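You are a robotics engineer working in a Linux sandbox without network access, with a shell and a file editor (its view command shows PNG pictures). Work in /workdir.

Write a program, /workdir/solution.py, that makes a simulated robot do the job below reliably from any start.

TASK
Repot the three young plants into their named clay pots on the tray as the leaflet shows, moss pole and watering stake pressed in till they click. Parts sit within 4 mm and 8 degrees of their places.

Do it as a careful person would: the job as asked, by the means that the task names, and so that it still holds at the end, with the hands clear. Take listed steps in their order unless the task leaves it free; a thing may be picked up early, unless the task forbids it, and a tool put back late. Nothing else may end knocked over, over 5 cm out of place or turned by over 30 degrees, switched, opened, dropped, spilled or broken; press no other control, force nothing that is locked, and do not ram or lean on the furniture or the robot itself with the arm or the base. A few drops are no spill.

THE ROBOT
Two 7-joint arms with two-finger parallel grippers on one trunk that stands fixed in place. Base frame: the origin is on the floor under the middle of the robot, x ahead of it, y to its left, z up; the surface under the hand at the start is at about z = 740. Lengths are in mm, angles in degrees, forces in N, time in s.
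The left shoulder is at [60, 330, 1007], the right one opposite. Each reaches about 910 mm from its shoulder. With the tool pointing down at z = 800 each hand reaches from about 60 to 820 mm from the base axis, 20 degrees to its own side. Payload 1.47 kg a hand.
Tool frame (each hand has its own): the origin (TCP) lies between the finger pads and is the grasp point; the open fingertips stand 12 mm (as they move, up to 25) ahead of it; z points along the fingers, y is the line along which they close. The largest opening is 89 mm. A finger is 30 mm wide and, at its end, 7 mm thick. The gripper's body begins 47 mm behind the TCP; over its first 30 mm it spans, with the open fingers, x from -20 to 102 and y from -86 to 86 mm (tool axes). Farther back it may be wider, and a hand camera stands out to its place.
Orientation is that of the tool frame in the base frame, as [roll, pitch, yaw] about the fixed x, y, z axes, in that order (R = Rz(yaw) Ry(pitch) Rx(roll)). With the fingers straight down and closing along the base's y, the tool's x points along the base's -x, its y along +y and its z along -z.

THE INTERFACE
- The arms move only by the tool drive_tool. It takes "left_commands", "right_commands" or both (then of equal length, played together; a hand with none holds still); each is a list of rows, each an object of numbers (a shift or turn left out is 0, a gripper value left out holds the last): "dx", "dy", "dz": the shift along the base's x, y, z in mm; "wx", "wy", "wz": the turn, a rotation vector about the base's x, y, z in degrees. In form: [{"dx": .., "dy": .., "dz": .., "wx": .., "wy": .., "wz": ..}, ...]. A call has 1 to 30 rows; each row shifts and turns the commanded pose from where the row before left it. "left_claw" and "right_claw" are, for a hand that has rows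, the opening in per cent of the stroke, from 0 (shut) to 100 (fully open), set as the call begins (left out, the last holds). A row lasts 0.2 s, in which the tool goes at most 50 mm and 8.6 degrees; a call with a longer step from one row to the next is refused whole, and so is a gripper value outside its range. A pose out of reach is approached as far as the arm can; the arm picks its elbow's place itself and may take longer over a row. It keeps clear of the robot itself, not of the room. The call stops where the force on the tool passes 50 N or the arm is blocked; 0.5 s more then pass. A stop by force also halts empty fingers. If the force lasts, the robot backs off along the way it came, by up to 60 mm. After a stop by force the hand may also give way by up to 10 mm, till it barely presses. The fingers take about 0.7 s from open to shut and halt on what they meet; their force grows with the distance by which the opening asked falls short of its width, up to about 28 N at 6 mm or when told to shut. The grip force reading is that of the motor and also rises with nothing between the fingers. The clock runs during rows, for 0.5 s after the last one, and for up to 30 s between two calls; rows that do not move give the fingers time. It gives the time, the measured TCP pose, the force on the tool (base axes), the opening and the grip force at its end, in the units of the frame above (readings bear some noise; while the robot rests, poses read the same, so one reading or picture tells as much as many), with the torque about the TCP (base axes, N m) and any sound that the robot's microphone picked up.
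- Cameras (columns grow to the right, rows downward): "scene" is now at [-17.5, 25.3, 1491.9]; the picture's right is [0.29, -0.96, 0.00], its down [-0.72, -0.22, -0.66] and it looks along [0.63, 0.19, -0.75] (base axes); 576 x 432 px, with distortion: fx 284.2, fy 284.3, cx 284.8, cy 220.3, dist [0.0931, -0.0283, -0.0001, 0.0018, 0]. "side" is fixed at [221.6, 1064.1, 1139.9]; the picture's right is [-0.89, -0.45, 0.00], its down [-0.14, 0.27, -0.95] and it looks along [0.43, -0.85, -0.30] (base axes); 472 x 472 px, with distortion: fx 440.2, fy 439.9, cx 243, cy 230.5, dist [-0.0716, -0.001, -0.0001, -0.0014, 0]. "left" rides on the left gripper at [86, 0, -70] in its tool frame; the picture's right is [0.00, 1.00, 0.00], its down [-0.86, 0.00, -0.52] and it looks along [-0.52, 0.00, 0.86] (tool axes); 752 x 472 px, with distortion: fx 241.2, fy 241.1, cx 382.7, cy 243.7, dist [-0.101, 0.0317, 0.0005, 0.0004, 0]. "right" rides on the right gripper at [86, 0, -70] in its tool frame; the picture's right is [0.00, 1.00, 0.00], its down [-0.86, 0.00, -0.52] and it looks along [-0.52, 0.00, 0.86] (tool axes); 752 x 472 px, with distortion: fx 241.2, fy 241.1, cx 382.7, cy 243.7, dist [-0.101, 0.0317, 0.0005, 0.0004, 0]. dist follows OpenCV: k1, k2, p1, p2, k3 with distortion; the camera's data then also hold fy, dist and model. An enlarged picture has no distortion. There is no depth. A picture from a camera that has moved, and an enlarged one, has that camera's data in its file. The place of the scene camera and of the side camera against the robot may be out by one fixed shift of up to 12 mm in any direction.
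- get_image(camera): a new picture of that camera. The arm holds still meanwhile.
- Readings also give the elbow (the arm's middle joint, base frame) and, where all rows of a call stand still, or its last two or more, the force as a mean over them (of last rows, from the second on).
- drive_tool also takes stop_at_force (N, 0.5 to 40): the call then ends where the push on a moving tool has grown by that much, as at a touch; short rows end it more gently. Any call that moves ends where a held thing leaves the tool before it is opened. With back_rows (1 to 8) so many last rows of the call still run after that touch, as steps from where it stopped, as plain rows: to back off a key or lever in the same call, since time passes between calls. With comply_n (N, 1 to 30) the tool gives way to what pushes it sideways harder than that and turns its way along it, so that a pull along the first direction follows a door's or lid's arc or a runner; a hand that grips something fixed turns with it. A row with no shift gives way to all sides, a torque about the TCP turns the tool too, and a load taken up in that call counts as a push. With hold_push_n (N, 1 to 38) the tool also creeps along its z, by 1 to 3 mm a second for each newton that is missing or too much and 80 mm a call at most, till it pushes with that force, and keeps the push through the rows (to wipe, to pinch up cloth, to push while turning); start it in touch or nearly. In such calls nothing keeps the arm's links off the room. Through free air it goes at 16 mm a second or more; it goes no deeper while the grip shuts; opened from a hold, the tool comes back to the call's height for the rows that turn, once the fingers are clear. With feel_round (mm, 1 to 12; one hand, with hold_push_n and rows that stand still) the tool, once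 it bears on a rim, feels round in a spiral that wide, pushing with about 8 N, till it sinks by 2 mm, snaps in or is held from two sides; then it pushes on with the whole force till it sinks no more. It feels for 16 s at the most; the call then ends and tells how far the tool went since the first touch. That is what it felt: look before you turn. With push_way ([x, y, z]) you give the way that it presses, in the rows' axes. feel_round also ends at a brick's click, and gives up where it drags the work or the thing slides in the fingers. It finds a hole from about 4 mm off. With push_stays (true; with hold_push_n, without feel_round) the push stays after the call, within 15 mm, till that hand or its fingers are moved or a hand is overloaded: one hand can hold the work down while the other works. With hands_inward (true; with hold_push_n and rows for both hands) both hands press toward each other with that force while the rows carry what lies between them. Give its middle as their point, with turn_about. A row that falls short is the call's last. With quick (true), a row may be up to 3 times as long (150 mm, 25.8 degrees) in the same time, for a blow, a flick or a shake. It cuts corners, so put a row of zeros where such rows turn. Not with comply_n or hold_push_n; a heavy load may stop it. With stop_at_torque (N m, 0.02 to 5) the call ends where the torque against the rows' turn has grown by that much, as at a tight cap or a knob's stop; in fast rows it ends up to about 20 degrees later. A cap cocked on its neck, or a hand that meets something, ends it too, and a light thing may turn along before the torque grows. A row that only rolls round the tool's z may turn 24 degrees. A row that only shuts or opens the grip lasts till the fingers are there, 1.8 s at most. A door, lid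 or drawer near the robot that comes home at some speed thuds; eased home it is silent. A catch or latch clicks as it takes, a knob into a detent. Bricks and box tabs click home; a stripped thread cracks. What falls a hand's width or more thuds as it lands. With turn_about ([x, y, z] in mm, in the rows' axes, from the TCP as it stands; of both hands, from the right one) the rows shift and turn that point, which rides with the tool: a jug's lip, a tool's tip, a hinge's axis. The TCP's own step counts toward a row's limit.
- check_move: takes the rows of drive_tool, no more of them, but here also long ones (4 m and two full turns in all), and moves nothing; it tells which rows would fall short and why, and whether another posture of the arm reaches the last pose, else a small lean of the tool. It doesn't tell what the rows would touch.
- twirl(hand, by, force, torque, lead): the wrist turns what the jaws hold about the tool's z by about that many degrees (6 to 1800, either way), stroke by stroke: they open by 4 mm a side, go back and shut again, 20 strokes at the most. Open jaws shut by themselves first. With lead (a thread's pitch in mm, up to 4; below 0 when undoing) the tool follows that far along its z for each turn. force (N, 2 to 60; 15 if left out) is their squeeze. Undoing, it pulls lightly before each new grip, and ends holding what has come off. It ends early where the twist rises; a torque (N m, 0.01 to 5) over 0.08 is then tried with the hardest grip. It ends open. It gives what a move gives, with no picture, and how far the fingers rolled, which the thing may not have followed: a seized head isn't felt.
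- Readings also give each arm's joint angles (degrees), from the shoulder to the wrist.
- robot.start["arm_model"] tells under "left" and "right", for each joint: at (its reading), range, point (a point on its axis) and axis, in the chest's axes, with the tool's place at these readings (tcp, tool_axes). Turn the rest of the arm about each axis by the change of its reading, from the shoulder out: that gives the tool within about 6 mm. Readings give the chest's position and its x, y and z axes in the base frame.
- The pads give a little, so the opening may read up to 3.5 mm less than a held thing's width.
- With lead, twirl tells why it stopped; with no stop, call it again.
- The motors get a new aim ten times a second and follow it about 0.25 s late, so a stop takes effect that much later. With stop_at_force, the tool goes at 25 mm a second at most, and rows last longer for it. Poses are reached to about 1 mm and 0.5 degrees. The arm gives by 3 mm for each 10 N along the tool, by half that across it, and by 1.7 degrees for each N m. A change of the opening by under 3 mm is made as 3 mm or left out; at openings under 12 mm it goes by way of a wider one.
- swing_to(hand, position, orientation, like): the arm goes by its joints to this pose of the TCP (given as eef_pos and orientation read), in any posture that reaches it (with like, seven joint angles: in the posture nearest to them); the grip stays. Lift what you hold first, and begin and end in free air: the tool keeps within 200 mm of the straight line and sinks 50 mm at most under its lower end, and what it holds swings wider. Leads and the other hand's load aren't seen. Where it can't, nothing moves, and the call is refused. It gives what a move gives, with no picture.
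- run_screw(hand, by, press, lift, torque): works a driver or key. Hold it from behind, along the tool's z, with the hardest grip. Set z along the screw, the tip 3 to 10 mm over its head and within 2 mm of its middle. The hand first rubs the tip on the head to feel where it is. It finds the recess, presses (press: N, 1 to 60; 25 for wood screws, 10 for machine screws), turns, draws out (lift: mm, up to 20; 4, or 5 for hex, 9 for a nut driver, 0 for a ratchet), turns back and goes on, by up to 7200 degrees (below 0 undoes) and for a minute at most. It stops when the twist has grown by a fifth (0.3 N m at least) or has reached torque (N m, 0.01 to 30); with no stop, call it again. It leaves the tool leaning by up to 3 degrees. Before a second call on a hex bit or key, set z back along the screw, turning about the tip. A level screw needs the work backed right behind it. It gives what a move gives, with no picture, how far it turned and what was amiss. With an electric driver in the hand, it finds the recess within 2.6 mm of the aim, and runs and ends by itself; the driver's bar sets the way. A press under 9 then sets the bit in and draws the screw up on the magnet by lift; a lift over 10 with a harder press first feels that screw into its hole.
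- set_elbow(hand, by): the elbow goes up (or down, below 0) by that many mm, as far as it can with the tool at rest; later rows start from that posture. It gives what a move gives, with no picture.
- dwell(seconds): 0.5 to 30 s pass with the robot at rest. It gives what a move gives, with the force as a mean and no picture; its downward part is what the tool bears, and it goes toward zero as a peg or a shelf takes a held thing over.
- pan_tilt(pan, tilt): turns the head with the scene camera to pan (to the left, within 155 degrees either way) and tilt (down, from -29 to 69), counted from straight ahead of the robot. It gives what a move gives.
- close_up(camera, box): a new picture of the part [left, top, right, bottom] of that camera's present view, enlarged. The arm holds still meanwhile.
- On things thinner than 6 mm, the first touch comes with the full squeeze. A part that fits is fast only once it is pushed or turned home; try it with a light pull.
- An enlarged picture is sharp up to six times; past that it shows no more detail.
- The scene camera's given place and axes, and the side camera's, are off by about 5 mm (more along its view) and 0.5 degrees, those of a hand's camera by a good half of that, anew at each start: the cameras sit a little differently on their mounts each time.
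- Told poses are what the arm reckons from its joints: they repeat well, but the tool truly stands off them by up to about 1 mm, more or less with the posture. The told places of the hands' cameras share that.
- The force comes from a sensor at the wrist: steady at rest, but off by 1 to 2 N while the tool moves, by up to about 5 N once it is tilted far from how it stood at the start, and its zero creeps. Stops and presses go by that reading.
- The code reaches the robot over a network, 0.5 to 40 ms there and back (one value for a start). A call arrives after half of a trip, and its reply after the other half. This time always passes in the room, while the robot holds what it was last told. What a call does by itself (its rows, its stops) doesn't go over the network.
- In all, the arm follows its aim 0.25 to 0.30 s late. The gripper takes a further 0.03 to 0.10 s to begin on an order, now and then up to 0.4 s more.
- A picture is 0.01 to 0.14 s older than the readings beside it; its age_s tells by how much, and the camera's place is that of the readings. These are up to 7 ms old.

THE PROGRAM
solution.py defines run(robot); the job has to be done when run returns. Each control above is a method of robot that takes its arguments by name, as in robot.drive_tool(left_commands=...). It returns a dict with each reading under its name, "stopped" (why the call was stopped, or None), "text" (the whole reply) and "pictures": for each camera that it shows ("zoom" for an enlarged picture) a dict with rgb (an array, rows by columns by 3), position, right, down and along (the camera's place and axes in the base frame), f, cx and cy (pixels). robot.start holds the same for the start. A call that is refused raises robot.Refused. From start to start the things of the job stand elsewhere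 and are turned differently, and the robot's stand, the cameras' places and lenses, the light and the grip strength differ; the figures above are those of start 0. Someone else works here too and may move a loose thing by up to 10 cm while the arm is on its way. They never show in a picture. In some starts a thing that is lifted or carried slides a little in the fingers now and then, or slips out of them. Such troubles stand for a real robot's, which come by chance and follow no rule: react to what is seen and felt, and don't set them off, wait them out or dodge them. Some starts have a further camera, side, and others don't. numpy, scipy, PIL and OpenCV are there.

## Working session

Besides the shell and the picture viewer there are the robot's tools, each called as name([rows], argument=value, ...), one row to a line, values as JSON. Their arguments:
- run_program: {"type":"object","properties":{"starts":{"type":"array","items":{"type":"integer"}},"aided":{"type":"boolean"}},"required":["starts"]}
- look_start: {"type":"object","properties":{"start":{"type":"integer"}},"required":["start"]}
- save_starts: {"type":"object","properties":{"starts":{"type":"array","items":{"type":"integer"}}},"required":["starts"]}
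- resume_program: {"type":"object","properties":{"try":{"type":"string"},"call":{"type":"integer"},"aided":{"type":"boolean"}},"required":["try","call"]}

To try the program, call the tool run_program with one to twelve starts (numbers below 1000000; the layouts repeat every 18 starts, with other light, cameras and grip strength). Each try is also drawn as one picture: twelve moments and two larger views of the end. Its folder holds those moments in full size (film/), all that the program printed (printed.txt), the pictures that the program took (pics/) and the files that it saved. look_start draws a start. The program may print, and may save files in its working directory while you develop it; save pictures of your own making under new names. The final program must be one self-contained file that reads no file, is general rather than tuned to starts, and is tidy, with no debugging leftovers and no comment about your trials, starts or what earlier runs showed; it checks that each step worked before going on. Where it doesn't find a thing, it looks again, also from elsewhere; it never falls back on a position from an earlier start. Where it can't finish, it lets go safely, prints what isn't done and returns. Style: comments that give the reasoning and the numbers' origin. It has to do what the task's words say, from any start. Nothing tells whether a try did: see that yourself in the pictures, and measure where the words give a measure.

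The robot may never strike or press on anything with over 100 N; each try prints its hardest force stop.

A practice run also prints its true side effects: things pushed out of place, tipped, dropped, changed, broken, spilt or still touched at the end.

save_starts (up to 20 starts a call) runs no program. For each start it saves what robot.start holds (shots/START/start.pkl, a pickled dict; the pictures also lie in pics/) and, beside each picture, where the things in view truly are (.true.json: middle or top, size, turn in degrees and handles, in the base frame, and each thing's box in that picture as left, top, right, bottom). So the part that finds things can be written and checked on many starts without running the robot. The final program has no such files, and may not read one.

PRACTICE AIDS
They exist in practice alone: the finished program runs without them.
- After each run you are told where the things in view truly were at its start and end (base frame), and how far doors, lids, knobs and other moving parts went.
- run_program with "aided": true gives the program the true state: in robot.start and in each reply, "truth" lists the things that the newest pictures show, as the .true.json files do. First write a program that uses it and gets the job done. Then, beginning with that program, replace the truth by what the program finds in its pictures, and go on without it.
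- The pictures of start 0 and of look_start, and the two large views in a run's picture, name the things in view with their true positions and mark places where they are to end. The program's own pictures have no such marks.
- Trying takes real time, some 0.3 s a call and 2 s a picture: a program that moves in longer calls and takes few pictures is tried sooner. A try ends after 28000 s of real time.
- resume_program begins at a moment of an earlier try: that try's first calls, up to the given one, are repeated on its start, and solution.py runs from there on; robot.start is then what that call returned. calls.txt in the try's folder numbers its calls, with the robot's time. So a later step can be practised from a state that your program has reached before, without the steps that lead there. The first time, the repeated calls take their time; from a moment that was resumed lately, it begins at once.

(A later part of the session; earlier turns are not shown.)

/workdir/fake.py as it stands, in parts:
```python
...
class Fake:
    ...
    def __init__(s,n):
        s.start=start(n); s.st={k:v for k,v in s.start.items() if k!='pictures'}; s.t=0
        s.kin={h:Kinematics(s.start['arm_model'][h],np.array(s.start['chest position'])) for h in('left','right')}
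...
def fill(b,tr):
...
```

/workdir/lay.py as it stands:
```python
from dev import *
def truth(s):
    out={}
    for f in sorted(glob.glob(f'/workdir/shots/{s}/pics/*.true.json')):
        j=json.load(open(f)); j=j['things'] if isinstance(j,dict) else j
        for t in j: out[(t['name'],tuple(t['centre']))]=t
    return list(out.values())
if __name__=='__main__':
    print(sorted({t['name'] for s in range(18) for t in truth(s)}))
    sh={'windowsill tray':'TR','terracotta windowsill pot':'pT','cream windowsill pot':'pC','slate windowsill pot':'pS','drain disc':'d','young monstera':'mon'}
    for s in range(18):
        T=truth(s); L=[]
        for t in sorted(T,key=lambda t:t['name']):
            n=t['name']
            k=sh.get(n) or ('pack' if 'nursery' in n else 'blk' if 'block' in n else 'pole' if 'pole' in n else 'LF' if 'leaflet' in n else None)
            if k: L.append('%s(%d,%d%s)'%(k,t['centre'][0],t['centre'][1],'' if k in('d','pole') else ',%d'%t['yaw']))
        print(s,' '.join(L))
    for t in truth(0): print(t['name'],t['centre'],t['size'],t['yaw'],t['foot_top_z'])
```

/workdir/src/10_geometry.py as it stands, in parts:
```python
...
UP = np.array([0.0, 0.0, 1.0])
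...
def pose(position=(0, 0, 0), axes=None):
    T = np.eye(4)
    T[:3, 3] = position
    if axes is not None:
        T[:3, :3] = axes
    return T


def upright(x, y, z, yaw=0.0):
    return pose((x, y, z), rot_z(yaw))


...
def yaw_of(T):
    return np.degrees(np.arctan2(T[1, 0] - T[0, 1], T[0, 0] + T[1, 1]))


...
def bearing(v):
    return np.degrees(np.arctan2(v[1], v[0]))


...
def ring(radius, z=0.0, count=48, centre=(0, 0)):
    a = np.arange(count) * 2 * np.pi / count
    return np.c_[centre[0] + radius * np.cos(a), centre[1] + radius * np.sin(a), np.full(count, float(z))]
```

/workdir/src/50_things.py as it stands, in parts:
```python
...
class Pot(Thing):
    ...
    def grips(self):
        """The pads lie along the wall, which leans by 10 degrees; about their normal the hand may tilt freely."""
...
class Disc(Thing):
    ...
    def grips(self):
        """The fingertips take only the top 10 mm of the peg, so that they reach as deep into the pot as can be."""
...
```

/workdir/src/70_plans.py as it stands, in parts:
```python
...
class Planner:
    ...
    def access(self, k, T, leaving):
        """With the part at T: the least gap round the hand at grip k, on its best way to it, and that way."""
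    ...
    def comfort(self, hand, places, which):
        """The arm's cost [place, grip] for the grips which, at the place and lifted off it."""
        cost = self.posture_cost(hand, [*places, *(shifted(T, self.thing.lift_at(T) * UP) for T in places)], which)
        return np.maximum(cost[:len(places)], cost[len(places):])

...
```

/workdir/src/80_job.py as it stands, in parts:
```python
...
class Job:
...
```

```bash
cd /workdir && cat src/65_hands.py src/70_plans.py
```

```text
# ---------------------------------------------------------------- moving a hand

class Trouble(Exception):
    """A step did not go as it should."""


class Hand:
    STROKE = 88.8

    def __init__(self, rig, name, side):
        self.rig, self.name, self.side = rig, name, side
        self.kinematics = Kinematics(rig.state["arm_model"][name], np.array(rig.state["chest position"]))
        self.gape = self.STROKE
        self.load, self.hold = None, None
        # Beside the bench, where the arm hides nothing from the head and is out of the other's way.
        self.rest = pose((220, 660 * side, 1130), tool_axes(50 * side, 20, 90 * side))

    def reading(self, key):
        return np.array(self.rig.state[f"{self.name}_{key}"], float)

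    @property
    def tool(self):
        return pose(self.reading("eef_pos"), Rotation.from_euler("xyz", self.reading("orientation"), degrees=True).as_matrix())

    @property
    def angles(self):
        return self.reading("joint angles")

    @property
    def opening(self):
        return float(self.reading("opening"))

    def balls(self):
        if self.load is None:
            return hand_balls(self.gape)
        return np.vstack([hand_balls(round(self.opening)), placed(self.hold, self.load.balls)[0]])

    def call(self, rows, **options):
        self.rig.state = self.rig.robot.drive_tool(**{self.name + "_commands": rows}, **options)
        if self.load is not None:
            self.load.T = self.tool @ self.hold
        return self.rig.state["stopped"]

    def drive(self, tools, **options):
        """Through the poses, one a row, and one row at rest. Gives why it was stopped, or None."""
        tools = [self.tool, *tools]
        rows = [dict(zip(("dx", "dy", "dz", "wx", "wy", "wz"), np.r_[b[:3, 3] - a[:3, 3], turn_between(a, b)].tolist()))
                for a, b in zip(tools, tools[1:])] + [{}]
        for part in np.array_split(np.array(rows), (len(rows) + 29) // 30):
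            stopped = self.call(list(part), **options)
            if stopped:
                return stopped
        return None

    def follow(self, legs, pace=(44.0, 7.8), **options):
        stopped = self.drive([tool for leg in legs for tool in leg.paced(*pace)], **options)
        if stopped:
            raise Trouble(f"the {self.name} arm was stopped: {stopped}")
        if norm(self.tool[:3, 3] - legs[-1].end[:3, 3]) > 8 or norm(turn_between(self.tool, legs[-1].end)) > 4:
            raise Trouble(f"the {self.name} arm fell short")

    def glide(self, goal, pace=(22.0, 5.0), **options):
        self.follow([Leg(self.tool, goal)], pace, **options)

    def settle(self, goal):
        """A move ends up to 1.5 mm off; a second, short one takes that out."""
        for _ in range(2):
            if norm(self.tool[:3, 3] - goal[:3, 3]) > 0.5 or norm(turn_between(self.tool, goal)) > 0.25:
                self.glide(goal)

    def feel(self, goal, force, step=5.0):
        """Straight toward goal till the push grows by force. True if something was touched."""
        return bool(self.drive(Leg(self.tool, goal).steps(step, 2.0), stop_at_force=force))

    def claw(self, gape):
        return {self.name + "_claw": float(np.clip(100 * gape / self.STROKE, 0, 100))}

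    def set_claw(self, gape):
        self.gape = gape
        self.call([{}], **self.claw(gape))

    def swing(self, angles):
        goal = self.kinematics.chain(angles)[0]
        orientation = Rotation.from_matrix(goal[:3, :3]).as_euler("xyz", degrees=True)
        self.rig.state = self.rig.robot.swing_to(hand=self.name, position=goal[:3, 3].tolist(),
                                                 orientation=orientation.tolist(), like=np.array(angles).tolist())
        if self.rig.state["stopped"]:
            raise Trouble(f"the {self.name} arm was stopped: {self.rig.state['stopped']}")


# ---------------------------------------------------------------- choosing a grip

class Bench:
    """The parts as last seen, and the fixed things round them."""

    def __init__(self):
        self.tray, self.pack, self.block = Tray(), Pack(), Block()
        self.pots = [Pot(name + " pot") for name in ("terracotta", "cream", "slate")]
        self.discs = [Disc() for _ in range(3)]
        self.plants = make_plants()
        self.pole = Cane("moss pole", [(12.3, 32), (12.3, 222)], 205.0)
        self.stake = Cane("watering stake", [(8, 32), (8, 76), (14, 94), (14, 124)], 70.0)
        self.things = [self.tray, self.pack, self.block, *self.pots, *self.discs, *self.plants, self.pole, self.stake]
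        # The robot's columns and mast with the margin that it keeps, the fence, and the neighbours' kits.
        self.fixed = [lathe([(90, 740), (90, 1090), (0, 1090)], (60, y), 14) for y in (330, -330)] + [
            lathe([(70, 740), (70, 1550)], (-60, 0), 14), sheet((960, -900, BENCH), (0, 1800, 0), (0, 0, 700), 15),
            sheet((835, -370, BENCH), (0, -400, 0), (110, 0, 270), 12), slab((665, -425), 330, 230, 25),
            slab((665, -690), 330, 300, 150), slab((620, 940), 440, 300, 150)]

    def clouds(self, without=()):
        """The leaflet leans back from just behind the tray; its place along the tray varies, so it counts as 600 wide."""
        x, y, _ = self.tray.at if self.tray.T is not None else (720, 150, 0)
        leaflet = [sheet((min(x + 105, 815), y - 130, BENCH), edge, (110, 0, 270), 9) for edge in ((0, 600, 0), (190, 0, 0))]
        return self.fixed + leaflet + [thing.points() for thing in self.things if thing.T is not None and thing not in without]

    def space(self, without=(), extra=()):
        return Space(self.clouds(without) + list(extra), BENCH)


class Move:
    """One part carried by one hand: the tool's pose in the part's frame, where the part is taken and set down,
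    and the ways (in the tool's frame) by which the open hand comes and leaves."""

    def __init__(self, hand, thing, k, source, target, way_in, way_out):
        self.hand, self.thing, self.source, self.target = hand, thing, source, target
        self.grip, self.width, _ = (column[k] for column in thing.grip_table())
        self.gape, self.release = self.width + np.array(thing.slack)
        self.way_in, self.way_out, self.descent, self.final = way_in, way_out, None, True

    def pick_poses(self):
        grasp = self.source @ self.grip
        return [grasp @ pose(self.way_in), grasp, shifted(grasp, self.thing.lift_at(self.source) * UP)]

    def put_poses(self):
        seat = self.target @ self.grip
        return [shifted(seat, self.thing.lift_at(self.target) * UP), seat, seat @ pose(self.way_out)]


class Planner:
    WAY, LEAST_GAP, FAIR = 70.0, 2.0, 14.0

    def __init__(self, bench, thing):
        self.bench, self.thing = bench, thing
        self.grips, self.widths, self.dislike = thing.grip_table()
        self.others, self.own = bench.space(without=[thing]), Space([thing.cloud], -1000)
        self.known = {}

    def access(self, k, T, leaving):
        """With the part at T: the least gap round the hand at grip k, on its best way to it, and that way."""
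        grip, gape = self.grips[k], self.widths[k] + self.thing.slack[leaving]
        key = (np.round(T @ grip, 2) + 0.0).tobytes(), gape
            opened, shut = hand_balls(gape), hand_balls(self.widths[k])
            gap, best = self.others.gaps(placed(T @ grip, opened))[0], (-1.0, None)
            if gap >= self.LEAST_GAP:
                rising = [shifted(T @ grip, z * UP) for z in np.linspace(0, self.thing.lift_at(T), 4)]
                gap = min(gap, self.others.gaps(placed(rising, shut)).min())
                for way in (-grip[:3, 2], unit(UP - grip[:3, 2]), unit(-grip[:3, 2] * (1, 1, 0.01)), UP):
                    path = np.array([shifted(grip, share * self.WAY * way) for share in (0, 0.1, 0.2, 0.35, 0.5, 0.75, 1)])
                    least = min(gap, self.own.gaps(placed(path, opened)).min(), self.others.gaps(placed(T @ path, opened)).min())
                    if least > best[0] + 1.0:
                        best = (least, self.WAY * way @ grip[:3, :3])
                    if least > min(gap - 1, 7):
                        break
            self.known[key] = best

    def comfort(self, hand, places, which):
        """The arm's cost [place, grip] for the grips which, at the place and lifted off it."""
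        cost = self.posture_cost(hand, [*places, *(shifted(T, self.thing.lift_at(T) * UP) for T in places)], which)
        return np.maximum(cost[:len(places)], cost[len(places):])

    def posture_cost(self, hand, places, which):
        """Inf where the arm can't reach or its links would touch something."""
        tools = (np.array(places)[:, None] @ self.grips[which][None]).reshape(-1, 4, 4)
        # On a round part many pairs of place and grip come to the same pose of the tool.
        _, first, same = np.unique(np.round(tools, 2).reshape(-1, 16) + 0.0, axis=0, return_index=True, return_inverse=True)
        tools = tools[first]
        cost = np.full(len(tools), np.inf)
        flange = tools[:, :3, 3] - norm(hand.kinematics.hand) * tools[:, :3, 2]
        near = np.flatnonzero(np.linalg.norm(flange - hand.kinematics.shoulder, axis=1) < hand.kinematics.stretch + 80)
        for part in np.array_split(near, len(near) // 500 + 1) if len(near) else ():
            _, elbows, wrists, forearms, value = hand.kinematics.best(tools[part], 12.0)
            fine = np.isfinite(value)
            if fine.any():
                links = arm_balls(tools[part[fine]], elbows[fine], wrists[fine], forearms[fine])
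                cost[part[fine]] = np.where(self.others.gaps(links) > 8, value[fine], np.inf)
        return cost[same.ravel()].reshape(len(places), -1)

    @staticmethod
    def tightness(gap):
        return (max(10.0 - gap, 0.0) / 3.5) ** 2

    def moves(self, hands, source, targets, enough=25):
        """The best moves from source to any of the targets, as (cost, move)."""
        candidates, everything = [], np.arange(len(self.grips))
        for hand, extra in hands:
            first = self.comfort(hand, [source], everything)[0] + self.dislike + extra
            which = np.flatnonzero(np.isfinite(first))
            if len(which):
                turn = np.array([wrap(yaw_of(target) - yaw_of(source)) / 150 for target in targets]) ** 2
                cost = first[which] + self.comfort(hand, targets, which) + turn[:, None]
                candidates += [(cost[j, i], hand, which[i], j) for j, i in zip(*np.nonzero(np.isfinite(cost)))]
        found = []
        for cost, hand, k, j in sorted(candidates, key=lambda entry: entry[0]):
            if len(found) >= enough and (cost > found[0][0] or len(found) >= 6 * enough):
                break
            gap_in, way_in = self.access(k, source, False)
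            if gap_in >= self.LEAST_GAP:
                gap_out, way_out = self.access(k, targets[j], True)
                if gap_out >= self.LEAST_GAP:
                    move = Move(hand, self.thing, k, source, targets[j], way_in, way_out)
                    found.append((cost + self.tightness(gap_in) + self.tightness(gap_out), move))
                    found.sort(key=lambda entry: entry[0])
        return found

    def usable(self, hands, places, leaving, count):
        """The count best grips at any of the places, as (cost, hand, k)."""
        candidates, found = [], []
        for hand, extra in hands:
            cost = self.comfort(hand, places, np.arange(len(self.grips))) + self.dislike + extra
            candidates += [(cost[j, k], hand, k, j) for j, k in zip(*np.nonzero(np.isfinite(cost)))]
        for cost, hand, k, j in sorted(candidates, key=lambda entry: entry[0]):
            if len(found) >= count and cost > found[count - 1][0]:
                break
            gap, _ = self.access(k, places[j], leaving)
            if gap >= self.LEAST_GAP and not any(entry[1:] == (hand, k) for entry in found):
                found.append((cost + self.tightness(gap), hand, k))
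                found.sort(key=lambda entry: entry[0])
        return found[:count]

    def stopovers(self, hands, source, targets):
        """Moves to a free spot of the bench from which a second grip should take the part on, the likeliest first."""
        spots = np.array([(x, y, BENCH) for x in (420, 490, 560, 620) for y in range(-250, 480, 70)])
        column = np.array([[(*spot[:2], BENCH + z, 60) for z in (30, 130, 230)] for spot in spots])
        spots = spots[self.others.gaps(column, floor=False) > 20]
        places = [upright(*spot, yaw) for spot in spots for yaw in (range(0, 360, 20) if len(self.thing.turns) < 3 else [0])]
        ends = [self.usable(hands, [source], False, 14), self.usable(hands, targets, True, 14)]
        if not (places and all(ends)):
            return
        costs = [np.stack([cost + self.comfort(hand, places, [k])[:, 0] for cost, hand, k in end], 1) for end in ends]
        # Long turns run the wrist into its stops, so the turn is best shared between the two moves.
        turns = sum(np.array([min(abs(wrap(yaw_of(place) - yaw_of(T))) for T in end) for place in places]) ** 2
                    for end in ([source], targets)) / 60 ** 2
        total = costs[0].min(1) + costs[1].min(1) + turns
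        for j in np.argsort(total)[:80]:
            picks = [[end[i][1:] for i in np.argsort(cost[j])[:3] if np.isfinite(cost[j, i])
                      and self.access(end[i][2], places[j], leaving)[0] >= 2 * self.LEAST_GAP]
                     for end, cost, leaving in zip(ends, costs, (True, False))]
            if all(picks):
                hand, k = picks[0][0]
                yield Move(hand, self.thing, k, source, places[j], self.access(k, source, False)[1], self.access(k, places[j], True)[1])

    def turnable(self, move):
        """A quick test of the joints alone, before the costly one."""
        kinematics, (_, grasp, lifted), (above, seat, _) = move.hand.kinematics, move.pick_poses(), move.put_poses()
        for posture in kinematics.postures(grasp):
            for whole in level_legs(lifted, above):
                middle = whole.at([0.5])[0]
                middle = shifted(middle, 70 * unit((kinematics.shoulder - middle[:3, 3]) * (1, 1, 0)) + 50 * UP)
                legs = chain_of([grasp, lifted, middle, above, seat], True)
                if kinematics.follow(posture, np.concatenate([leg.steps(35, 8) for leg in legs])) is not None:
                    return True
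        return False

    def rehearsed(self, move):
        """True if the arm can be led through the whole move, from free air back to free air."""
        if not self.turnable(move):
            return False
        kinematics, pick, put = move.hand.kinematics, move.pick_poses(), move.put_poses()
        before, after = (Router(kinematics, self.bench.space([self.thing], [apply(T, self.thing.cloud)]), hand_balls(gape))
                         for T, gape in ((move.source, move.gape), (move.target, move.release)))
        loaded = Router(kinematics, self.others, np.vstack([hand_balls(move.width), placed(inverse(move.grip), self.thing.balls)[0]]))
        for move.descent in before.descents(pick):
            _, angles = loaded.carry(move.descent[2], pick[2], put[0], put[1:])
            if angles is not None and any(True for _ in after.climbs(angles, put[2])):
                return True
        return False

    def choose(self, hands, targets):
        """The next move toward the targets: straight there if a good grip serves both ends, else to a stopover."""
        direct = self.moves(hands, self.thing.T, targets)
        for move in (move for cost, move in direct if cost < self.FAIR):
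            if self.rehearsed(move):
                return move
        for move in islice(self.stopovers(hands, self.thing.T, targets), 25):
            if self.rehearsed(move) and any(self.rehearsed(then) for _, then in self.moves(hands, move.target, targets, 6)[:6]):
                move.final = False
                return move
        return next((move for cost, move in direct if cost >= self.FAIR and self.rehearsed(move)), None)
```

```bash
cd /workdir && cat src/80_job.py truth_tail.py t10.py fake.py dev.py
```

```text
# ---------------------------------------------------------------- the job

class Job:
    def __init__(self, robot):
        self.robot, self.state = robot, robot.start
        self.hands = [Hand(self, "left", 1), Hand(self, "right", -1)]
        self.bench = Bench()

    def router(self, hand):
        return Router(hand.kinematics, self.bench.space(without=[hand.load]), hand.balls())

    def rise(self, hand):
        legs, _ = next(self.router(hand).climbs(hand.angles, hand.tool), (None, None))
        if legs is None:
            raise Trouble(f"no free way up for the {hand.name} hand")
        if legs:
            hand.follow(legs)

    def swing(self, hand, angles):
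        self.rise(hand)
        hand.swing(angles)

    def park(self, hand):
        if norm(hand.tool[:3, 3] - hand.rest[:3, 3]) > 20:
            self.swing(hand, hand.kinematics.postures(hand.rest)[0])

    def plan(self, thing, place):
        planner = Planner(self.bench, thing)
        hands = [(hand, 0.5 * (norm(hand.tool[:3, 3] - hand.rest[:3, 3]) < 20)) for hand in self.hands]
        targets = [place @ upright(0, 0, thing.drop, turn) for turn in thing.turns]
        move = planner.choose(hands, targets)
        if move is None:
            raise Trouble(f"no grip found for the {thing.name}")
        return move

    def pick(self, move):
        hand, thing = move.hand, move.thing
        for other in self.hands:
            if other is not hand:
                self.park(other)
        top, legs, _ = move.descent
        self.swing(hand, top)
        hand.gape = move.gape
        hand.follow(legs, **hand.claw(move.gape))
        self.eyes.before_pick(hand, thing)
        move.source = thing.T
        entry, grasp, lifted = move.pick_poses()
        hand.glide(Leg(entry, grasp).at([0.55])[0])
        if hand.feel(grasp, 5.0):
            raise Trouble(f"the fingers met something on their way to the {thing.name}")
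        hand.settle(grasp)
        hand.set_claw(0)
        if not move.width - 4.5 < hand.opening < move.width + 14:
            raise Trouble(f"the fingers did not close on the {thing.name}")
        hand.load, hand.hold = thing, inverse(hand.tool) @ thing.T
        self.eyes.gripped(hand)
        if hand.feel(shifted(hand.tool, 20 * UP), 14.0):
            raise Trouble(f"the {thing.name} sticks")
        hand.glide(lifted)
        self.eyes.lifted(hand)

    def put(self, move):
        hand, thing, final = move.hand, move.thing, move.final
        move.grip = inverse(hand.hold)
        above, seat, out = move.put_poses()
        legs, _ = self.router(hand).carry(hand.angles, hand.tool, above, [seat])
        if legs is None:
            raise Trouble(f"no free way to carry the {thing.name}")
        hand.follow(legs, (32.0, 7.0))
        self.eyes.before_put(hand, move, final)
        above, seat, out = move.put_poses()
        near = shifted(seat, thing.guarded * UP)
        hand.glide(near)
        hand.settle(near)
        self.eyes.near_put(hand)
        if isinstance(thing, Cane) and final:
            self.press(hand, seat)
        elif thing.drop and final:
            hand.feel(seat, 3.0)
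        else:
            hand.feel(shifted(seat, -4 * UP), 5.0, 3.0)
        self.eyes.seated(hand, seat)
        hand.load = None
        hand.set_claw(move.release)
        if final:
            thing.T = shifted(thing.T, -thing.drop * UP)
        out = hand.tool @ pose(move.way_out)
        hand.feel(Leg(hand.tool, out).at([0.3])[0], 6.0)
        hand.glide(out)
        self.eyes.after_put(hand, thing)

    def press(self, hand, seat):
        hand.feel(shifted(seat, -6 * UP), 3.0, 3.0)
        for force in (6, 8, 10, 10):
            self.eyes.seated(hand, seat)
            hand.feel(shifted(hand.tool, (seat[2, 3] - 12 - hand.tool[2, 3]) * UP), force, 2.0)

    def bring(self, thing, place):
        for _ in range(2):
            move = self.plan(thing, place)
            self.pick(move)
            self.put(move)
            if move.final:
                return

    def work(self):
        bench = self.bench
        self.eyes.survey()
        for k, pot in enumerate(bench.pots):
            self.bring(pot, bench.tray.ring(k - 1))
        for disc, pot in zip(sorted(bench.discs, key=lambda disc: -disc.at[1]), bench.pots):
            self.bring(disc, upright(*pot.at + Pot.FLOOR * UP, yaw_of(bench.tray.T)))
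        for k in (2, 1, 0):
            self.bring(bench.plants[k], upright(*bench.pots[k].at + (Pot.FLOOR + Disc.THICK) * UP, yaw_of(bench.tray.T) + 110 * (k == 2)))
        for cane, plant in ((bench.pole, bench.plants[0]), (bench.stake, bench.plants[2])):
            self.bring(cane, plant.T @ pose((*Plant.SOCKET, Plant.SOIL + 4 - Cane.PEG)))
        for hand in self.hands:
            self.park(hand)

import pickle, time, traceback
def fill(b,tr):
    g=lambda n:[t for t in tr if n in t['name']]
    P=lambda t,yaw=None:upright(*t['centre'][:2],t['foot_top_z'][0],t['yaw'] if yaw is None else yaw)
    t=g('tray')[0]; b.tray.T=P(t,wrap(t['yaw']+90,180)-90)
    for p in b.pots: p.T=P(g(p.name.split()[0]+' windowsill')[0])
    for d,t in zip(b.discs,g('disc')): d.T=P(t)
    for p in b.plants: p.T=P(g(p.name)[0])@pose((0,9.2,0))
    b.pack.T=P(g('pack')[0],wrap(g('pack')[0]['yaw']+90,180)) if g('pack') else b.pack.T if b.pack.T is not None else upright(*b.plants[1].at[:2],740,yaw_of(b.plants[1].T))
    b.pole.T=P(g('pole')[0]); b.stake.T=P(g('stake')[0]); b.block.T=upright(*(b.pole.at+b.stake.at)[:2]/2,740,bearing(b.pole.at-b.stake.at))
LOG=[]; OUT=open('log.txt','w')
def say(*a): print(*a,file=OUT,flush=True)
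class Eyes:
    def __init__(s,job): s.job=job
    def shot(s,tag,cam,thing=None,box=None):
        j=s.job; r=j.robot.get_image(camera=cam) if box is None else j.robot.close_up(camera=cam,box=box)
        LOG.append(dict(tag=tag,cam=cam,thing=thing and j.bench.things.index(thing),pic=list(r['pictures'].values())[0],truth=r.get('truth'),state={k:v for k,v in j.state.items() if k not in('pictures','truth')},belief=[t.T for t in j.bench.things],load=[(h.load and j.bench.things.index(h.load),h.hold,h.gape) for h in j.hands]))
        return r['truth']
    def true_pose(s,tr,thing):
        c=[t for t in tr if all(w in t['name'] for w in thing.name.split())]
        if not c: say('   not in truth'); return None
        t=min(c,key=lambda t:norm(np.array(t['centre'][:2])-thing.at[:2]))
        T=upright(*t['centre'][:2],t['foot_top_z'][0],t['yaw'])@pose((0,9.2*isinstance(thing,Plant),0))
        say('   truth',thing.name,t['centre'],t['size'],'yaw',t['yaw'],'tilt',t['tilt'],t['foot_top_z'],'| belief',thing.at.round(1),round(yaw_of(thing.T),1),'diff',(T[:3,3]-thing.at).round(1))
        return T
    def read(s,hand,tag):
        st=s.job.state; say(tag,hand.name,'t',st['t'],hand.tool[:3,3].round(1),'F',hand.reading('contact_force'),'M',hand.reading('ft_torque'),'op',hand.opening,hand.reading('grasp_force'),hand.angles.round(),st['stopped'] or '',[l for l in st['text'].split('\n') if any(w in l for w in('sound','heard','click','thud'))] or '')
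    def survey(s):
        j=s.job; tr=s.shot('scene','scene')
        if j.state['t']<1:
            for h in j.hands: h.glide(shifted(h.tool,(-20,0,1132-h.tool[2,3])),(40,7))
        else:
            try: fill(j.bench,tr)
            except IndexError: pass
        for h in j.hands: j.park(h) if j.bench.tray.T is not None else (h.glide(shifted(h.tool@pose((0,0,-40)),(-60,0,1132-h.tool[2,3])),(40,7)) if h.tool[2,3]<1120 else 0,h.swing(h.kinematics.postures(h.rest)[0]))
        j.state=j.robot.pan_tilt(pan=12,tilt=48)
        fill(j.bench,s.shot('scene','scene'))
    def before_pick(s,hand,thing):
        s.read(hand,'--- entry '+thing.name); T=s.true_pose(s.shot('entry',hand.name,thing),thing)
        if T is not None and norm(T[:3,3]-thing.at)>1.5: thing.T=upright(*T[:3,3],yaw_of(thing.T))
    def gripped(s,hand):
        g=inverse(hand.hold); s.read(hand,'gripped az %d tilt %d camup %d'%(bearing(g[:3,2]),180-lean_of(g),g[2,0]>0))
    def lifted(s,hand): s.read(hand,'lifted'); s.true_pose(s.shot('lifted',hand.name,hand.load),hand.load)
    def before_put(s,hand,move,final):
        s.read(hand,'above'); s.true_pose(s.shot('above',hand.name,hand.load),hand.load)
        if isinstance(hand.load,(Plant,Cane)): s.shot('above','scene',hand.load,[190,110,390,260])
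    def near_put(s,hand): s.read(hand,'near')
    def seated(s,hand,seat): s.read(hand,'seated %s'%(hand.tool[:3,3]-seat[:3,3]).round(1))
    def after_put(s,hand,thing):
        s.read(hand,'out'); T=s.true_pose(s.shot('out',hand.name,thing),thing)
        if T is not None: thing.T=T
def run(robot):
    job=Job(robot)
    try: job.work()
    except Exception: traceback.print_exc(file=OUT); print(traceback.format_exc()[-600:])
    pickle.dump(dict(start=robot.start,data=LOG),open('data.pkl','wb')); OUT.close()
from fake import *
def describe(m):
    z=m.grip[:3,2]; return '%s%d/%d'%(m.hand.name[0].upper(),round(bearing(z)),round(np.degrees(np.arccos(-z[2]))))
class Eyes:
    def __init__(s,job): s.job=job
    def survey(s):
        j=s.job
        for h in j.hands: h.swing(h.kinematics.postures(h.rest)[0])
        fill(j.bench,truth(N))
    def before_pick(s,hand,thing): s.thing=thing
    def gripped(s,hand): pass
    def lifted(s,hand): pass
    def before_put(s,hand,move,final): print('  ',hand.load.name[:7],describe(move),'' if final else 'STOP %s %d'%(move.target[:2,3],yaw_of(move.target)),'cpu',round(time.process_time()-T0),end=';')
    def near_put(s,hand): pass
    def seated(s,hand,seat): pass
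    def after_put(s,hand,thing): pass
import fake,dev
dev.Job.__init__.__globals__['Eyes']=Eyes
Hand.opening=property(lambda h:h.rig.eyes.thing.width)
for N in map(int,sys.argv[1:]):
    print('\nstart',N,end=''); T0=time.process_time()
    try: Job(Fake(N)).work()
    except Trouble as e: print('   TROUBLE',e)
from dev import *
from lay import truth
class Refused(Exception): pass
class Fake:
    Refused=Refused
    def __init__(s,n):
        s.start=start(n); s.st={k:v for k,v in s.start.items() if k!='pictures'}; s.t=0
        s.kin={h:Kinematics(s.start['arm_model'][h],np.array(s.start['chest position'])) for h in('left','right')}
    def drive_tool(s,**k):
        for h in s.kin:
            if h+'_commands' not in k: continue
            T=toolof(s.st,h); q=np.array(s.st[h+'_joint angles']); assert 1<=len(k[h+'_commands'])<=30
            for r in k[h+'_commands']:
                d=np.array([r.get(a,0) for a in('dx','dy','dz','wx','wy','wz')]); assert norm(d[:3])<=50 and norm(d[3:])<=8.6,d
                N=pose(T[:3,3]+d[:3],Rotation.from_rotvec(d[3:],degrees=True).as_matrix()@T[:3,:3]); s.t+=max(.2,norm(d[:3])/25 if 'stop_at_force' in k else 0)
                tr=s.kin[h].follow(q,Leg(T,N).steps())
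                if tr is None: print('   FAKE: fell short'); break
                q=tr[0][-1]; T=N; s.st[h+'_elbow']=tr[1][-1]
            s.st[h+'_eef_pos']=T[:3,3]; s.st[h+'_orientation']=Rotation.from_matrix(T[:3,:3]).as_euler('xyz',degrees=True); s.st[h+'_joint angles']=q
            if h+'_claw' in k: s.st[h+'_opening']=k[h+'_claw']*.888
        s.t+=.5; s.st['stopped']=None; s.st['text']=''; s.st['t']=s.t; return dict(s.st)
def fill(b,tr):
    g=lambda n:[t for t in tr if n in t['name']]
    P=lambda t,yaw=None:upright(*t['centre'][:2],t['foot_top_z'][0],t['yaw'] if yaw is None else yaw)
    t=g('tray')[0]; b.tray.T=P(t,wrap(t['yaw']+90,180)-90)
    for p in b.pots: p.T=P(g(p.name.split()[0]+' windowsill')[0])
    for d,t in zip(b.discs,g('disc')): d.T=P(t)
    for p in b.plants:
        t=g(p.name)[0]; p.T=P(t)@pose((0,9.2,0))
    b.pack.T=upright(*b.plants[1].at[:2],740,yaw_of(b.plants[1].T))
    b.pole.T=P(g('pole')[0]); b.stake.T=P(g('stake')[0]); b.block.T=upright(*(b.pole.at+b.stake.at)[:2]/2,740,bearing(b.pole.at-b.stake.at))
def _swing(s,hand,position,orientation,like):
    s.st[hand+'_eef_pos']=np.array(position); s.st[hand+'_orientation']=np.array(orientation); s.st[hand+'_joint angles']=np.array(like); s.t+=3; s.st['t']=s.t; s.st['stopped']=None; return dict(s.st)
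Fake.swing_to=_swing
Fake.pan_tilt=lambda s,**k:dict(s.st)
import glob,json,pickle,os,sys,time
for _f in sorted(glob.glob('/workdir/src/[0-9]*.py')):
    if not _f.endswith('0.py'): exec(compile(open(_f).read(),_f,'exec'))
np.set_printoptions(precision=2,suppress=True,linewidth=170)
def loadpic(f):
    c=json.load(open(f[:-4]+'.json')); c['rgb']=cv2.imread(f)[...,::-1]; return c
def start(s): return pickle.load(open(f'/workdir/shots/{s}/start.pkl','rb'))
def toolof(r,h): return pose(r[h+'_eef_pos'],Rotation.from_euler('xyz',r[h+'_orientation'],degrees=True).as_matrix())
def save(f,rgb): cv2.imwrite(f,np.clip(rgb,0,255).astype('u1')[...,::-1])
```

```bash
cd /workdir && sed -i 's/^Hand.opening=.*/Hand.opening=property(lambda h:h.gape if h.gape else h.rig.mv.width)\n_pick=Job.pick\ndef pick(s,m): s.mv=m; _pick(s,m)\nJob.pick=pick/' t10.py && (OMP_NUM_THREADS=1 timeout 560 python3 -u t10.py 0 1 2 3 4 5 6 7 8 > o1 2>&1 & OMP_NUM_THREADS=1 timeout 560 python3 -u t10.py 9 10 11 12 13 14 15 16 17 > o2 2>&1; wait); cat o1 o2; cat src/40_camera.py src/45_fit.py
```

```text
start 0   terraco L0/10  cpu 2;   cream p L30/10  cpu 5;   slate p L135/10  cpu 10;   drain d L-90/0  cpu 12;   drain d L30/8  cpu 15;   drain d L0/8  cpu 18;   elephan L-85/60  cpu 18;   money t L-15/60 STOP [ 420. -250.] -59 cpu 31;   money t L0/60  cpu 33;   TROUBLE no grip found for the monstera

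start 1   terraco L75/10  cpu 3;   cream p L-60/10  cpu 7;   slate p R165/10  cpu 11;   drain d L0/8  cpu 13;   drain d L0/16  cpu 16;   drain d R90/16  cpu 17;   elephan L-85/60  cpu 18;   money t R-60/40 STOP [ 420. -110.] -40 cpu 22;   money t R-105/40 STOP [ 420. -250.] -59 cpu 30;   TROUBLE no grip found for the monstera

start 2   terraco L0/10  cpu 2;   cream p L135/10  cpu 6;   slate p L60/10  cpu 13;   drain d L120/0  cpu 15;   drain d L-60/0  cpu 17;   drain d L180/8  cpu 19;   elephan L-59/60  cpu 20;   money t L-15/60 STOP [560. 310.] -40 cpu 41;   money t L0/75  cpu 43;   TROUBLE no grip found for the monstera

start 3   terraco L60/10  cpu 2;   cream p L90/10  cpu 6;   slate p L45/10  cpu 9;   drain d L0/8  cpu 11;   drain d L90/16  cpu 13;   drain d R120/16  cpu 16;   elephan R-59/60  cpu 17;   money t R0/75 STOP [560.  30.] -40 cpu 37;   money t L0/75  cpu 40;   TROUBLE no grip found for the monstera

start 4   terraco L-30/10  cpu 2;   cream p L-30/10  cpu 8;   slate p L30/10  cpu 10;   drain d L0/8  cpu 13;   drain d L-30/8  cpu 16;   drain d L0/16  cpu 18;   elephan L-85/60  cpu 21;   money t L-90/40 STOP [560. 100.] -40 cpu 26;   money t L0/60  cpu 29;   TROUBLE no grip found for the monstera

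start 5   terraco L0/10  cpu 2;   cream p L135/10  cpu 7;   slate p L60/10  cpu 12;   drain d L90/0  cpu 15;   drain d L0/8  cpu 18;   drain d L0/8  cpu 20;   elephan L-85/60  cpu 21;   money t L-15/60 STOP [ 490. -180.] -59 cpu 35;   money t L0/75  cpu 37;   TROUBLE no grip found for the monstera

start 6   terraco L-165/10  cpu 3;   cream p L-150/10  cpu 7;   slate p L-135/10  cpu 10;   drain d L120/0  cpu 13;   drain d L30/8  cpu 15;   TROUBLE no grip found for the drain disc

start 7   terraco L-165/10  cpu 2;   cream p L-105/10  cpu 10;   slate p L-135/10  cpu 13;   drain d L180/8  cpu 16;   drain d L-30/8  cpu 18;   drain d R150/16  cpu 21;   elephan R-59/60  cpu 24;   money t R-60/40 STOP [ 420. -250.] -59 cpu 29;   money t L0/60  cpu 31;   TROUBLE no grip found for the monstera

start 8   terraco L-30/10  cpu 2;   cream p L90/10  cpu 7;   slate p L30/10  cpu 10;   drain d L0/8  cpu 12;   drain d L-150/8  cpu 14;   drain d L90/16  cpu 16;   elephan L1/78 STOP [490.  30.] 0 cpu 17;   elephan L-59/60  cpu 18;   money t L0/60  cpu 19;   TROUBLE no grip found for the monstera

start 9   terraco L165/10  cpu 2;   cream p L135/10  cpu 7;   slate p L-75/10  cpu 10;   drain d L180/8  cpu 13;   drain d L0/8  cpu 15;   drain d L-90/16  cpu 17;   elephan L-59/60  cpu 19;   money t L-30/60 STOP [620. 450.] -59 cpu 25;   money t L120/85  cpu 26;   TROUBLE no grip found for the monstera

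start 10   terraco L165/10  cpu 2;   cream p L135/10  cpu 6;   slate p L135/10  cpu 10;   drain d L90/0  cpu 12;   drain d L180/8  cpu 14;   drain d L-60/8  cpu 17;   elephan L1/78 STOP [ 560. -180.] 0 cpu 18;   elephan L-59/60  cpu 19;   money t L15/75 STOP [ 620. -180.] -40 cpu 23;   money t L0/60  cpu 25;   TROUBLE no grip found for the monstera

start 11   terraco L-165/10  cpu 2;   cream p L105/10  cpu 6;   slate p L60/10  cpu 9;   drain d L180/8  cpu 11;   drain d L180/16  cpu 13;   drain d R0/16  cpu 16;   elephan L1/78 STOP [560.  30.] 0 cpu 19;   elephan L-85/60  cpu 21;   money t R0/75 STOP [490.  30.] -59 cpu 34;   money t L0/75  cpu 37;   TROUBLE no grip found for the monstera

start 12   terraco L0/10  cpu 2;   cream p L-30/10  cpu 6;   slate p L90/10  cpu 11;   drain d L90/0  cpu 12;   drain d L30/8  cpu 14;   drain d L-30/16  cpu 17;   elephan L-59/60  cpu 18;   money t L-15/60 STOP [ 420. -250.] -59 cpu 22;   money t L0/60  cpu 24;   TROUBLE no grip found for the monstera

start 13   terraco L-60/10  cpu 3;   cream p L-135/10  cpu 6;   slate p L-135/10  cpu 11;   drain d L180/8  cpu 14;   drain d L180/8  cpu 16;   drain d L90/16  cpu 17;   elephan L-59/60  cpu 18;   money t R0/75 STOP [490. 100.] -40 cpu 26;   money t L105/85  cpu 27;   TROUBLE no grip found for the monstera

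start 14   terraco L-60/10  cpu 2;   cream p L-60/10  cpu 6;   slate p L-60/10  cpu 9;   drain d L0/8  cpu 12;   drain d L0/8  cpu 15;   drain d L-60/8  cpu 17;   elephan L-85/60  cpu 19;   money t L-105/40 STOP [490. 170.] -40 cpu 22;   money t L45/75  cpu 23;   TROUBLE no grip found for the monstera

start 15   terraco L135/10  cpu 2;   cream p L-30/10  cpu 6;   slate p L-45/10  cpu 10;   drain d L0/8  cpu 12;   drain d L180/8  cpu 14;   drain d L150/8  cpu 17;   elephan L1/78 STOP [ 560. -180.] 0 cpu 19;   elephan L-59/60  cpu 19;   money t L0/60  cpu 21;   TROUBLE no grip found for the monstera

start 16   terraco L-30/10  cpu 3;   cream p L45/10  cpu 8;   slate p L60/10  cpu 11;   drain d L-150/8  cpu 13;   drain d L150/8  cpu 15;   drain d R-120/16  cpu 18;   elephan R-59/60  cpu 19;   money t R-15/60 STOP [ 420. -110.] -40 cpu 23;   money t R-105/40 STOP [420. -40.] -80 cpu 34;   TROUBLE no grip found for the monstera

start 17   terraco L-165/10  cpu 2;   cream p L60/10  cpu 7;   slate p L60/10  cpu 12;   drain d L30/8  cpu 13;   drain d L-120/16  cpu 16;   drain d R0/16  cpu 19;   elephan L-59/60  cpu 19;   money t L-75/40 STOP [560. 170.] -40 cpu 24;   money t L0/60  cpu 27;   TROUBLE no grip found for the monstera


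# ---------------------------------------------------------------- pictures

class View:
    """A picture with its camera: place is the pose of the axes right, down, along."""

    def __init__(self, picture, correction=None):
        self.rgb = np.ascontiguousarray(picture["rgb"], np.uint8)
        self.height, self.width = self.rgb.shape[:2]
        axes = np.array([picture["right"], picture["down"], picture["along"]], float).T
        self.told = pose(picture["position"], Rotation.from_matrix(axes).as_matrix())
        self.place = self.told if correction is None else self.told @ correction
        self.focal = np.array([picture["f"], picture.get("fy", picture["f"])], float)
        self.centre = np.array([picture["cx"], picture["cy"]], float)
        self.dist = np.array(picture.get("dist", np.zeros(5)), float)
        self.smooth = cv2.GaussianBlur(self.rgb.astype(np.float32), (0, 0), 0.7)

    @property
    def eye(self):
        return self.place[:3, 3]

    def pixels(self, points):
        """Pixels of points in the base frame; those behind or far beside the lens come out off the picture."""
        local = (np.asarray(points, float) - self.eye) @ self.place[:3, :3]
        depth = np.maximum(local[..., 2], 1e-3)
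        x, y = local[..., 0] / depth, local[..., 1] / depth
        r2 = x * x + y * y
        k1, k2, p1, p2, k3 = self.dist
        wide = r2 > (5.0 if k2 >= 0 else 2.5)
        r2 = np.where(wide, 0, r2)
        gain = 1 + r2 * (k1 + r2 * (k2 + r2 * k3))
        bent = np.stack([x * gain + 2 * p1 * x * y + p2 * (r2 + 2 * x * x),
                         y * gain + p1 * (r2 + 2 * y * y) + 2 * p2 * x * y], -1)
        return np.where(wide[..., None], -1e4, bent * self.focal + self.centre)

    def inside(self, pixels, margin=1.0):
        return np.all((pixels >= margin) & (pixels <= np.array([self.width, self.height]) - 1 - margin), axis=-1)

    def colours(self, pixels):
        grid = np.asarray(pixels, np.float32)
        flat = grid.reshape(-1, 2)
        padded = np.resize(flat, ((len(flat) + 999) // 1000, 1000, 2))
        out = cv2.remap(self.smooth, padded, None, cv2.INTER_LINEAR, borderMode=cv2.BORDER_REPLICATE)
        return out.reshape(-1, 3)[:len(flat)].reshape(grid.shape[:-1] + (3,))

    def rays(self, pixels):
        matrix = np.array([[self.focal[0], 0, self.centre[0]], [0, self.focal[1], self.centre[1]], [0, 0, 1]])
        flat = cv2.undistortPointsIter(np.asarray(pixels, float).reshape(-1, 1, 2), matrix, self.dist, None, None,
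                                       (cv2.TERM_CRITERIA_COUNT, 30, 0)).reshape(-1, 2)
        return unit(np.c_[flat, np.ones(len(flat))] @ self.place[:3, :3].T)

    def on_level(self, pixels, z):
        rays = self.rays(pixels)
        return self.eye + rays * ((z - self.eye[2]) / rays[:, 2:])

    def scale(self, point):
        """Millimetres to a pixel at that point."""
        return float((np.asarray(point) - self.eye) @ self.place[:3, 2]) / self.focal[0]

    def hidden(self, points):
        return np.zeros(len(points), bool)


# ---------------------------------------------------------------- fitting known outlines to pictures
# An outline is an array of rows: point, direction of the edge, direction across it, and a sign:
# +1 if the picture gets lighter that way, -1 if darker, 0 if any change of colour will do.

def circle_outline(radius, z, sign=0, count=60, centre=(0, 0)):
    points = ring(radius, z, count, centre)
    outward = ring(1.0, 0.0, count)
    return np.c_[points, np.cross(UP, outward), outward, np.full(count, sign)]


def line_outline(start, end, across, sign=0, count=12):
    start, end = np.array(start, float), np.array(end, float)
    return np.c_[np.linspace(start, end, count), np.tile(np.r_[unit(end - start), across, sign], (count, 1))]


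def flank_outline(eye, foot, top, sign=0, count=12, centre=(0, 0)):
    """The two sides of an upright cone, (radius, z) at its foot and top, as seen from eye."""
    (r0, z0), (r1, z1) = foot, top
    offset = np.array([eye[0] - centre[0], eye[1] - centre[1]])
    cosine = (r0 + (r1 - r0) * (eye[2] - z0) / (z1 - z0)) / max(norm(offset), 1e-6)
    if abs(cosine) > 0.97:
        return np.zeros((0, 10))
    middle = np.array([centre[0], centre[1], 0.0])
    sides = [heading(bearing(offset) + way * np.degrees(np.arccos(cosine))) for way in (1, -1)]
    return np.vstack([line_outline(middle + r0 * d + z0 * UP, middle + r1 * d + z1 * UP, d, sign, count) for d in sides])


def edge_profiles(view, T, outline, reach):
    """For each point of the outline: its pixel, the normal there, and the edge strength at each step along it."""
    points = apply(T, outline[:, :3])
    pixels = view.pixels(points)
    tangent = unit(view.pixels(points + 0.3 * outline[:, 3:6] @ T[:3, :3].T) - pixels)
    normal = tangent[:, ::-1] * (1, -1)
    across = view.pixels(points + 0.3 * outline[:, 6:9] @ T[:3, :3].T) - pixels
    normal *= np.where(np.sum(normal * across, 1) < 0, -1, 1)[:, None]
    steps = np.arange(-reach - 1.0, reach + 1.1)
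    along = pixels[:, None] + steps[None, :, None] * normal[:, None]
    colour = sum(view.colours(along + k * tangent[:, None]) for k in (-1.5, 0, 1.5)) / 3
    # Contrast relative to the brightness, so that dim and bright pictures count alike.
    change = (colour[:, 2:] - colour[:, :-2]) / (colour[:, 1:-1].mean(-1, keepdims=True) + 40)
    sign = outline[:, 9:]
    strength = np.where(sign == 0, np.linalg.norm(change, axis=-1) / np.sqrt(3), sign * change.mean(-1))
    seen = view.inside(pixels, 2) & ~view.hidden(points)
    return pixels, normal, strength * seen[:, None], seen


def find_edges(view, T, outline, reach):
    """The nearest clear edge to each point of the outline: (pixel, normal, found, in view)."""
    pixels, normal, strength, seen = edge_profiles(view, T, outline, reach)
    steps = np.arange(-reach, reach + 1.0)
    inner = strength[:, 1:-1]
    peak = (inner >= strength[:, :-2]) & (inner > strength[:, 2:]) & (inner > 0.022)
    merit = np.where(peak, np.sqrt(np.clip(inner, 0, 0.25)) * np.exp(-0.5 * (steps[1:-1] / reach) ** 2 * 2), 0)
    best = merit.argmax(1) + 1
    a, b, c = (strength[np.arange(len(best)), best + k] for k in (-1, 0, 1))
    offset = steps[best] + np.clip(0.5 * (a - c) / np.minimum(a - 2 * b + c, -1e-9), -0.5, 0.5)
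    return pixels + offset[:, None] * normal, normal, merit.max(1) > 0, seen


def nudged(T, change, pivot):
    """T shifted by change[:3] and turned by change[3:] (degrees, base axes) about its own point pivot."""
    turn = Rotation.from_rotvec(np.radians(change[3:])).as_matrix()
    about = apply(T, pivot)
    return pose(about + change[:3] + turn @ (T[:3, 3] - about), turn @ T[:3, :3])


def fit_outline(views, T, outline_for, spread, reaches, pivot=(0, 0, 0)):
    """Moves T till the outline lies on the pictures' edges. outline_for(eye) gives the outline for a camera at
    that place in the thing's frame; spread is how far each of the six freedoms may be off (mm, degrees);
    reaches are the search widths in mm, round by round. Gives the pose and the share of the outline in view
    that met an edge."""
    spread = np.maximum(np.array(spread, float), 1e-3)
    change, share = np.zeros(6), 0.0
    for reach in reaches:
        now = nudged(T, change, pivot)
        matches, in_view = [], 0
        for view in views:
            outline = outline_for(apply(inverse(now), view.eye))
            size = view.scale(apply(now, pivot))
            if len(outline) == 0 or size <= 0:
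                continue
            width = int(np.clip(np.ceil(reach / size), 3, 70))
            target, normal, found, seen = find_edges(view, now, outline, width)
            in_view += seen.sum()
            if found.any():
                matches.append((view, outline[found, :3], target[found], normal[found], max(size, 0.3), size))
        if sum(len(match[1]) for match in matches) < 12:
            return now, 0.0

        def misses(trial):
            at = nudged(T, trial, pivot)
            return np.concatenate([np.sum((view.pixels(apply(at, points)) - target) * normal, 1) * size / grain
                                   for view, points, target, normal, grain, size in matches])

        for softness in (reach / 0.8, reach / 1.6, reach / 3.2):
            miss = misses(change)
            slope = np.stack([(misses(change + 0.02 * step) - miss) / 0.02 for step in np.eye(6)], 1)
            weight = 0.25 / (1 + (miss / max(softness, 1.0)) ** 2) ** 2
            change = change - np.linalg.solve(slope.T @ (slope * weight[:, None]) + np.diag(spread ** -2.0),
                                              slope.T @ (weight * miss) + change / spread ** 2)
        share = float(np.sum(np.abs(misses(change)) < 1.6)) / max(in_view, 1)
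    return nudged(T, change, pivot), share


def slide_outline(view, T, outline, span, step, level=True):
    """Tries T at every shift within span (in the level plane, else across the view) and keeps the one whose
    outline has the most edge under it: a start for fit_outline that is free of nearby false edges."""
    ticks = np.arange(-span, span + step / 2, step)
    axes = np.eye(3)[:2] if level else view.place[:3, :2].T
    shifts = np.stack(np.meshgrid(ticks, ticks), -1).reshape(-1, 2) @ axes
    _, normal, _, _ = edge_profiles(view, T, outline, 1)
    points = apply(T, outline[:, :3])
    pixels = view.pixels(points[None] + shifts[:, None])
    gap = max(1.2, 0.6 * step / view.scale(points.mean(0)))
    outer, inner = view.colours(pixels + gap * normal), view.colours(pixels - gap * normal)
    change = (outer - inner) / ((outer + inner).mean(-1, keepdims=True) / 2 + 40)
    sign = outline[:, 9]
    strength = np.where(sign == 0, np.linalg.norm(change, axis=-1) / np.sqrt(3), sign * change.mean(-1))
    merit = (np.clip(strength, -0.1, 0.2) * view.inside(pixels, 2))[:, ~view.hidden(points)].sum(1)
    return shifted(T, shifts[merit.argmax()])


def draw_outline(view, T, outline, image=None, colour=(255, 0, 255)):
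    image = view.rgb.copy() if image is None else image
    points = apply(T, outline[:, :3])
    for (u, v), h in zip(view.pixels(points), view.hidden(points)):
        if abs(u) < 5000 and abs(v) < 5000:
            cv2.circle(image, (int(u * 16), int(v * 16)), 16, (0, 0, 255) if h else colour, -1, cv2.LINE_AA, 4)
    return image
```

```bash
cd /workdir && cat > t14.py <<'E'
from fake import *
def describe(g):
    z=g[:3,2]; return '%d/%d'%(round(bearing(z)),round(np.degrees(np.arccos(-z[2]))))
def setup(n,done=(2,1)):
    dev.Job.__init__.__globals__['Eyes']=lambda j:None
    j=Job(Fake(n)); b=j.bench; fill(b,truth(n))
    for k,p in enumerate(b.pots): p.T=b.tray.ring(k-1); b.discs[k].T=p.T@pose((0,0,5))
    tg=[upright(*b.pots[k].at+13*UP,yaw_of(b.tray.T)+110*(k==2)) for k in range(3)]
    for k in done: b.plants[k].T=tg[k]
    return j,b,tg
import dev
if __name__=='__main__':
  for n in map(int,sys.argv[2:]):
    K=int(sys.argv[1])
    j,b,tg=setup(n,[k for k in (2,1,0) if k>K]); t=b.plants[K]; P=Planner(b,t)
    print('layout',n,'src',t.at,round(yaw_of(t.T)),'tgt',tg[K][:3,3],round(yaw_of(tg[K])))
    ks=np.arange(len(P.grips))
    cs=[P.comfort(h,[t.T,tg[K]],ks) for h in j.hands]
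    for k in ks: print('  ',describe(P.grips[k]),P.widths[k],'L',cs[0][:,k].round(1),'R',cs[1][:,k].round(1),'gap in %.1f out %.1f'%(P.access(k,t.T,False)[0],P.access(k,tg[K],True)[0]))
E
python3 t14.py 0 0 2 3 6
```

```text
layout 0 src [ 792.38 -131.11  748.  ] -15 tgt [724. 366. 757.] -90
   3/80 23 L [1.3 3.7] R [inf inf] gap in -1.0 out -1.0
   177/76 23 L [inf inf] R [inf inf] gap in -1.0 out -1.0
   52/86 32 L [inf 0.4] R [inf inf] gap in 6.7 out -1.0
   128/86 32 L [inf 0.4] R [inf inf] gap in -1.0 out -1.0
   -48/60 33 L [inf inf] R [inf inf] gap in -1.0 out -1.0
   -132/60 33 L [inf inf] R [inf inf] gap in -1.0 out -1.0
layout 2 src [811.2  -91.84 748.  ] 5 tgt [707. 341. 757.] -90
   3/80 23 L [3.8 0.6] R [inf inf] gap in -1.0 out -1.0
   177/76 23 L [inf inf] R [inf inf] gap in -1.0 out -1.0
   52/86 32 L [inf 1.2] R [0.1 inf] gap in 6.7 out -1.0
   128/86 32 L [inf 0.5] R [inf inf] gap in -1.0 out -1.0
   -48/60 33 L [inf inf] R [inf inf] gap in -1.0 out -1.0
   -132/60 33 L [inf inf] R [inf inf] gap in -1.0 out -1.0
layout 3 src [ 748.48 -222.81  748.  ] -3 tgt [741.07 234.81 757.  ] -93
   3/80 23 L [inf 2.1] R [inf inf] gap in -1.0 out -1.0
   177/76 23 L [inf inf] R [inf inf] gap in -1.0 out -1.0
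   52/86 32 L [inf 0.5] R [0.1 inf] gap in 6.7 out -1.0
   128/86 32 L [inf 0.5] R [inf 5.3] gap in -1.0 out -1.0
   -48/60 33 L [inf inf] R [inf inf] gap in -1.0 out -1.0
   -132/60 33 L [inf inf] R [inf inf] gap in -1.0 out -1.0
layout 6 src [ 681.04 -162.85  748.  ] 6 tgt [708. 268. 757.] -90
   3/80 23 L [1.  0.7] R [inf inf] gap in -1.0 out -1.0
   177/76 23 L [inf inf] R [inf inf] gap in -1.0 out -1.0
   52/86 32 L [inf 0.4] R [0.1 inf] gap in 6.7 out -1.0
   128/86 32 L [inf 1.2] R [inf 4.9] gap in -1.0 out -1.0
   -48/60 33 L [ 0. inf] R [0.2 inf] gap in -1.0 out -1.0
   -132/60 33 L [inf inf] R [inf inf] gap in -1.0 out -1.0
```

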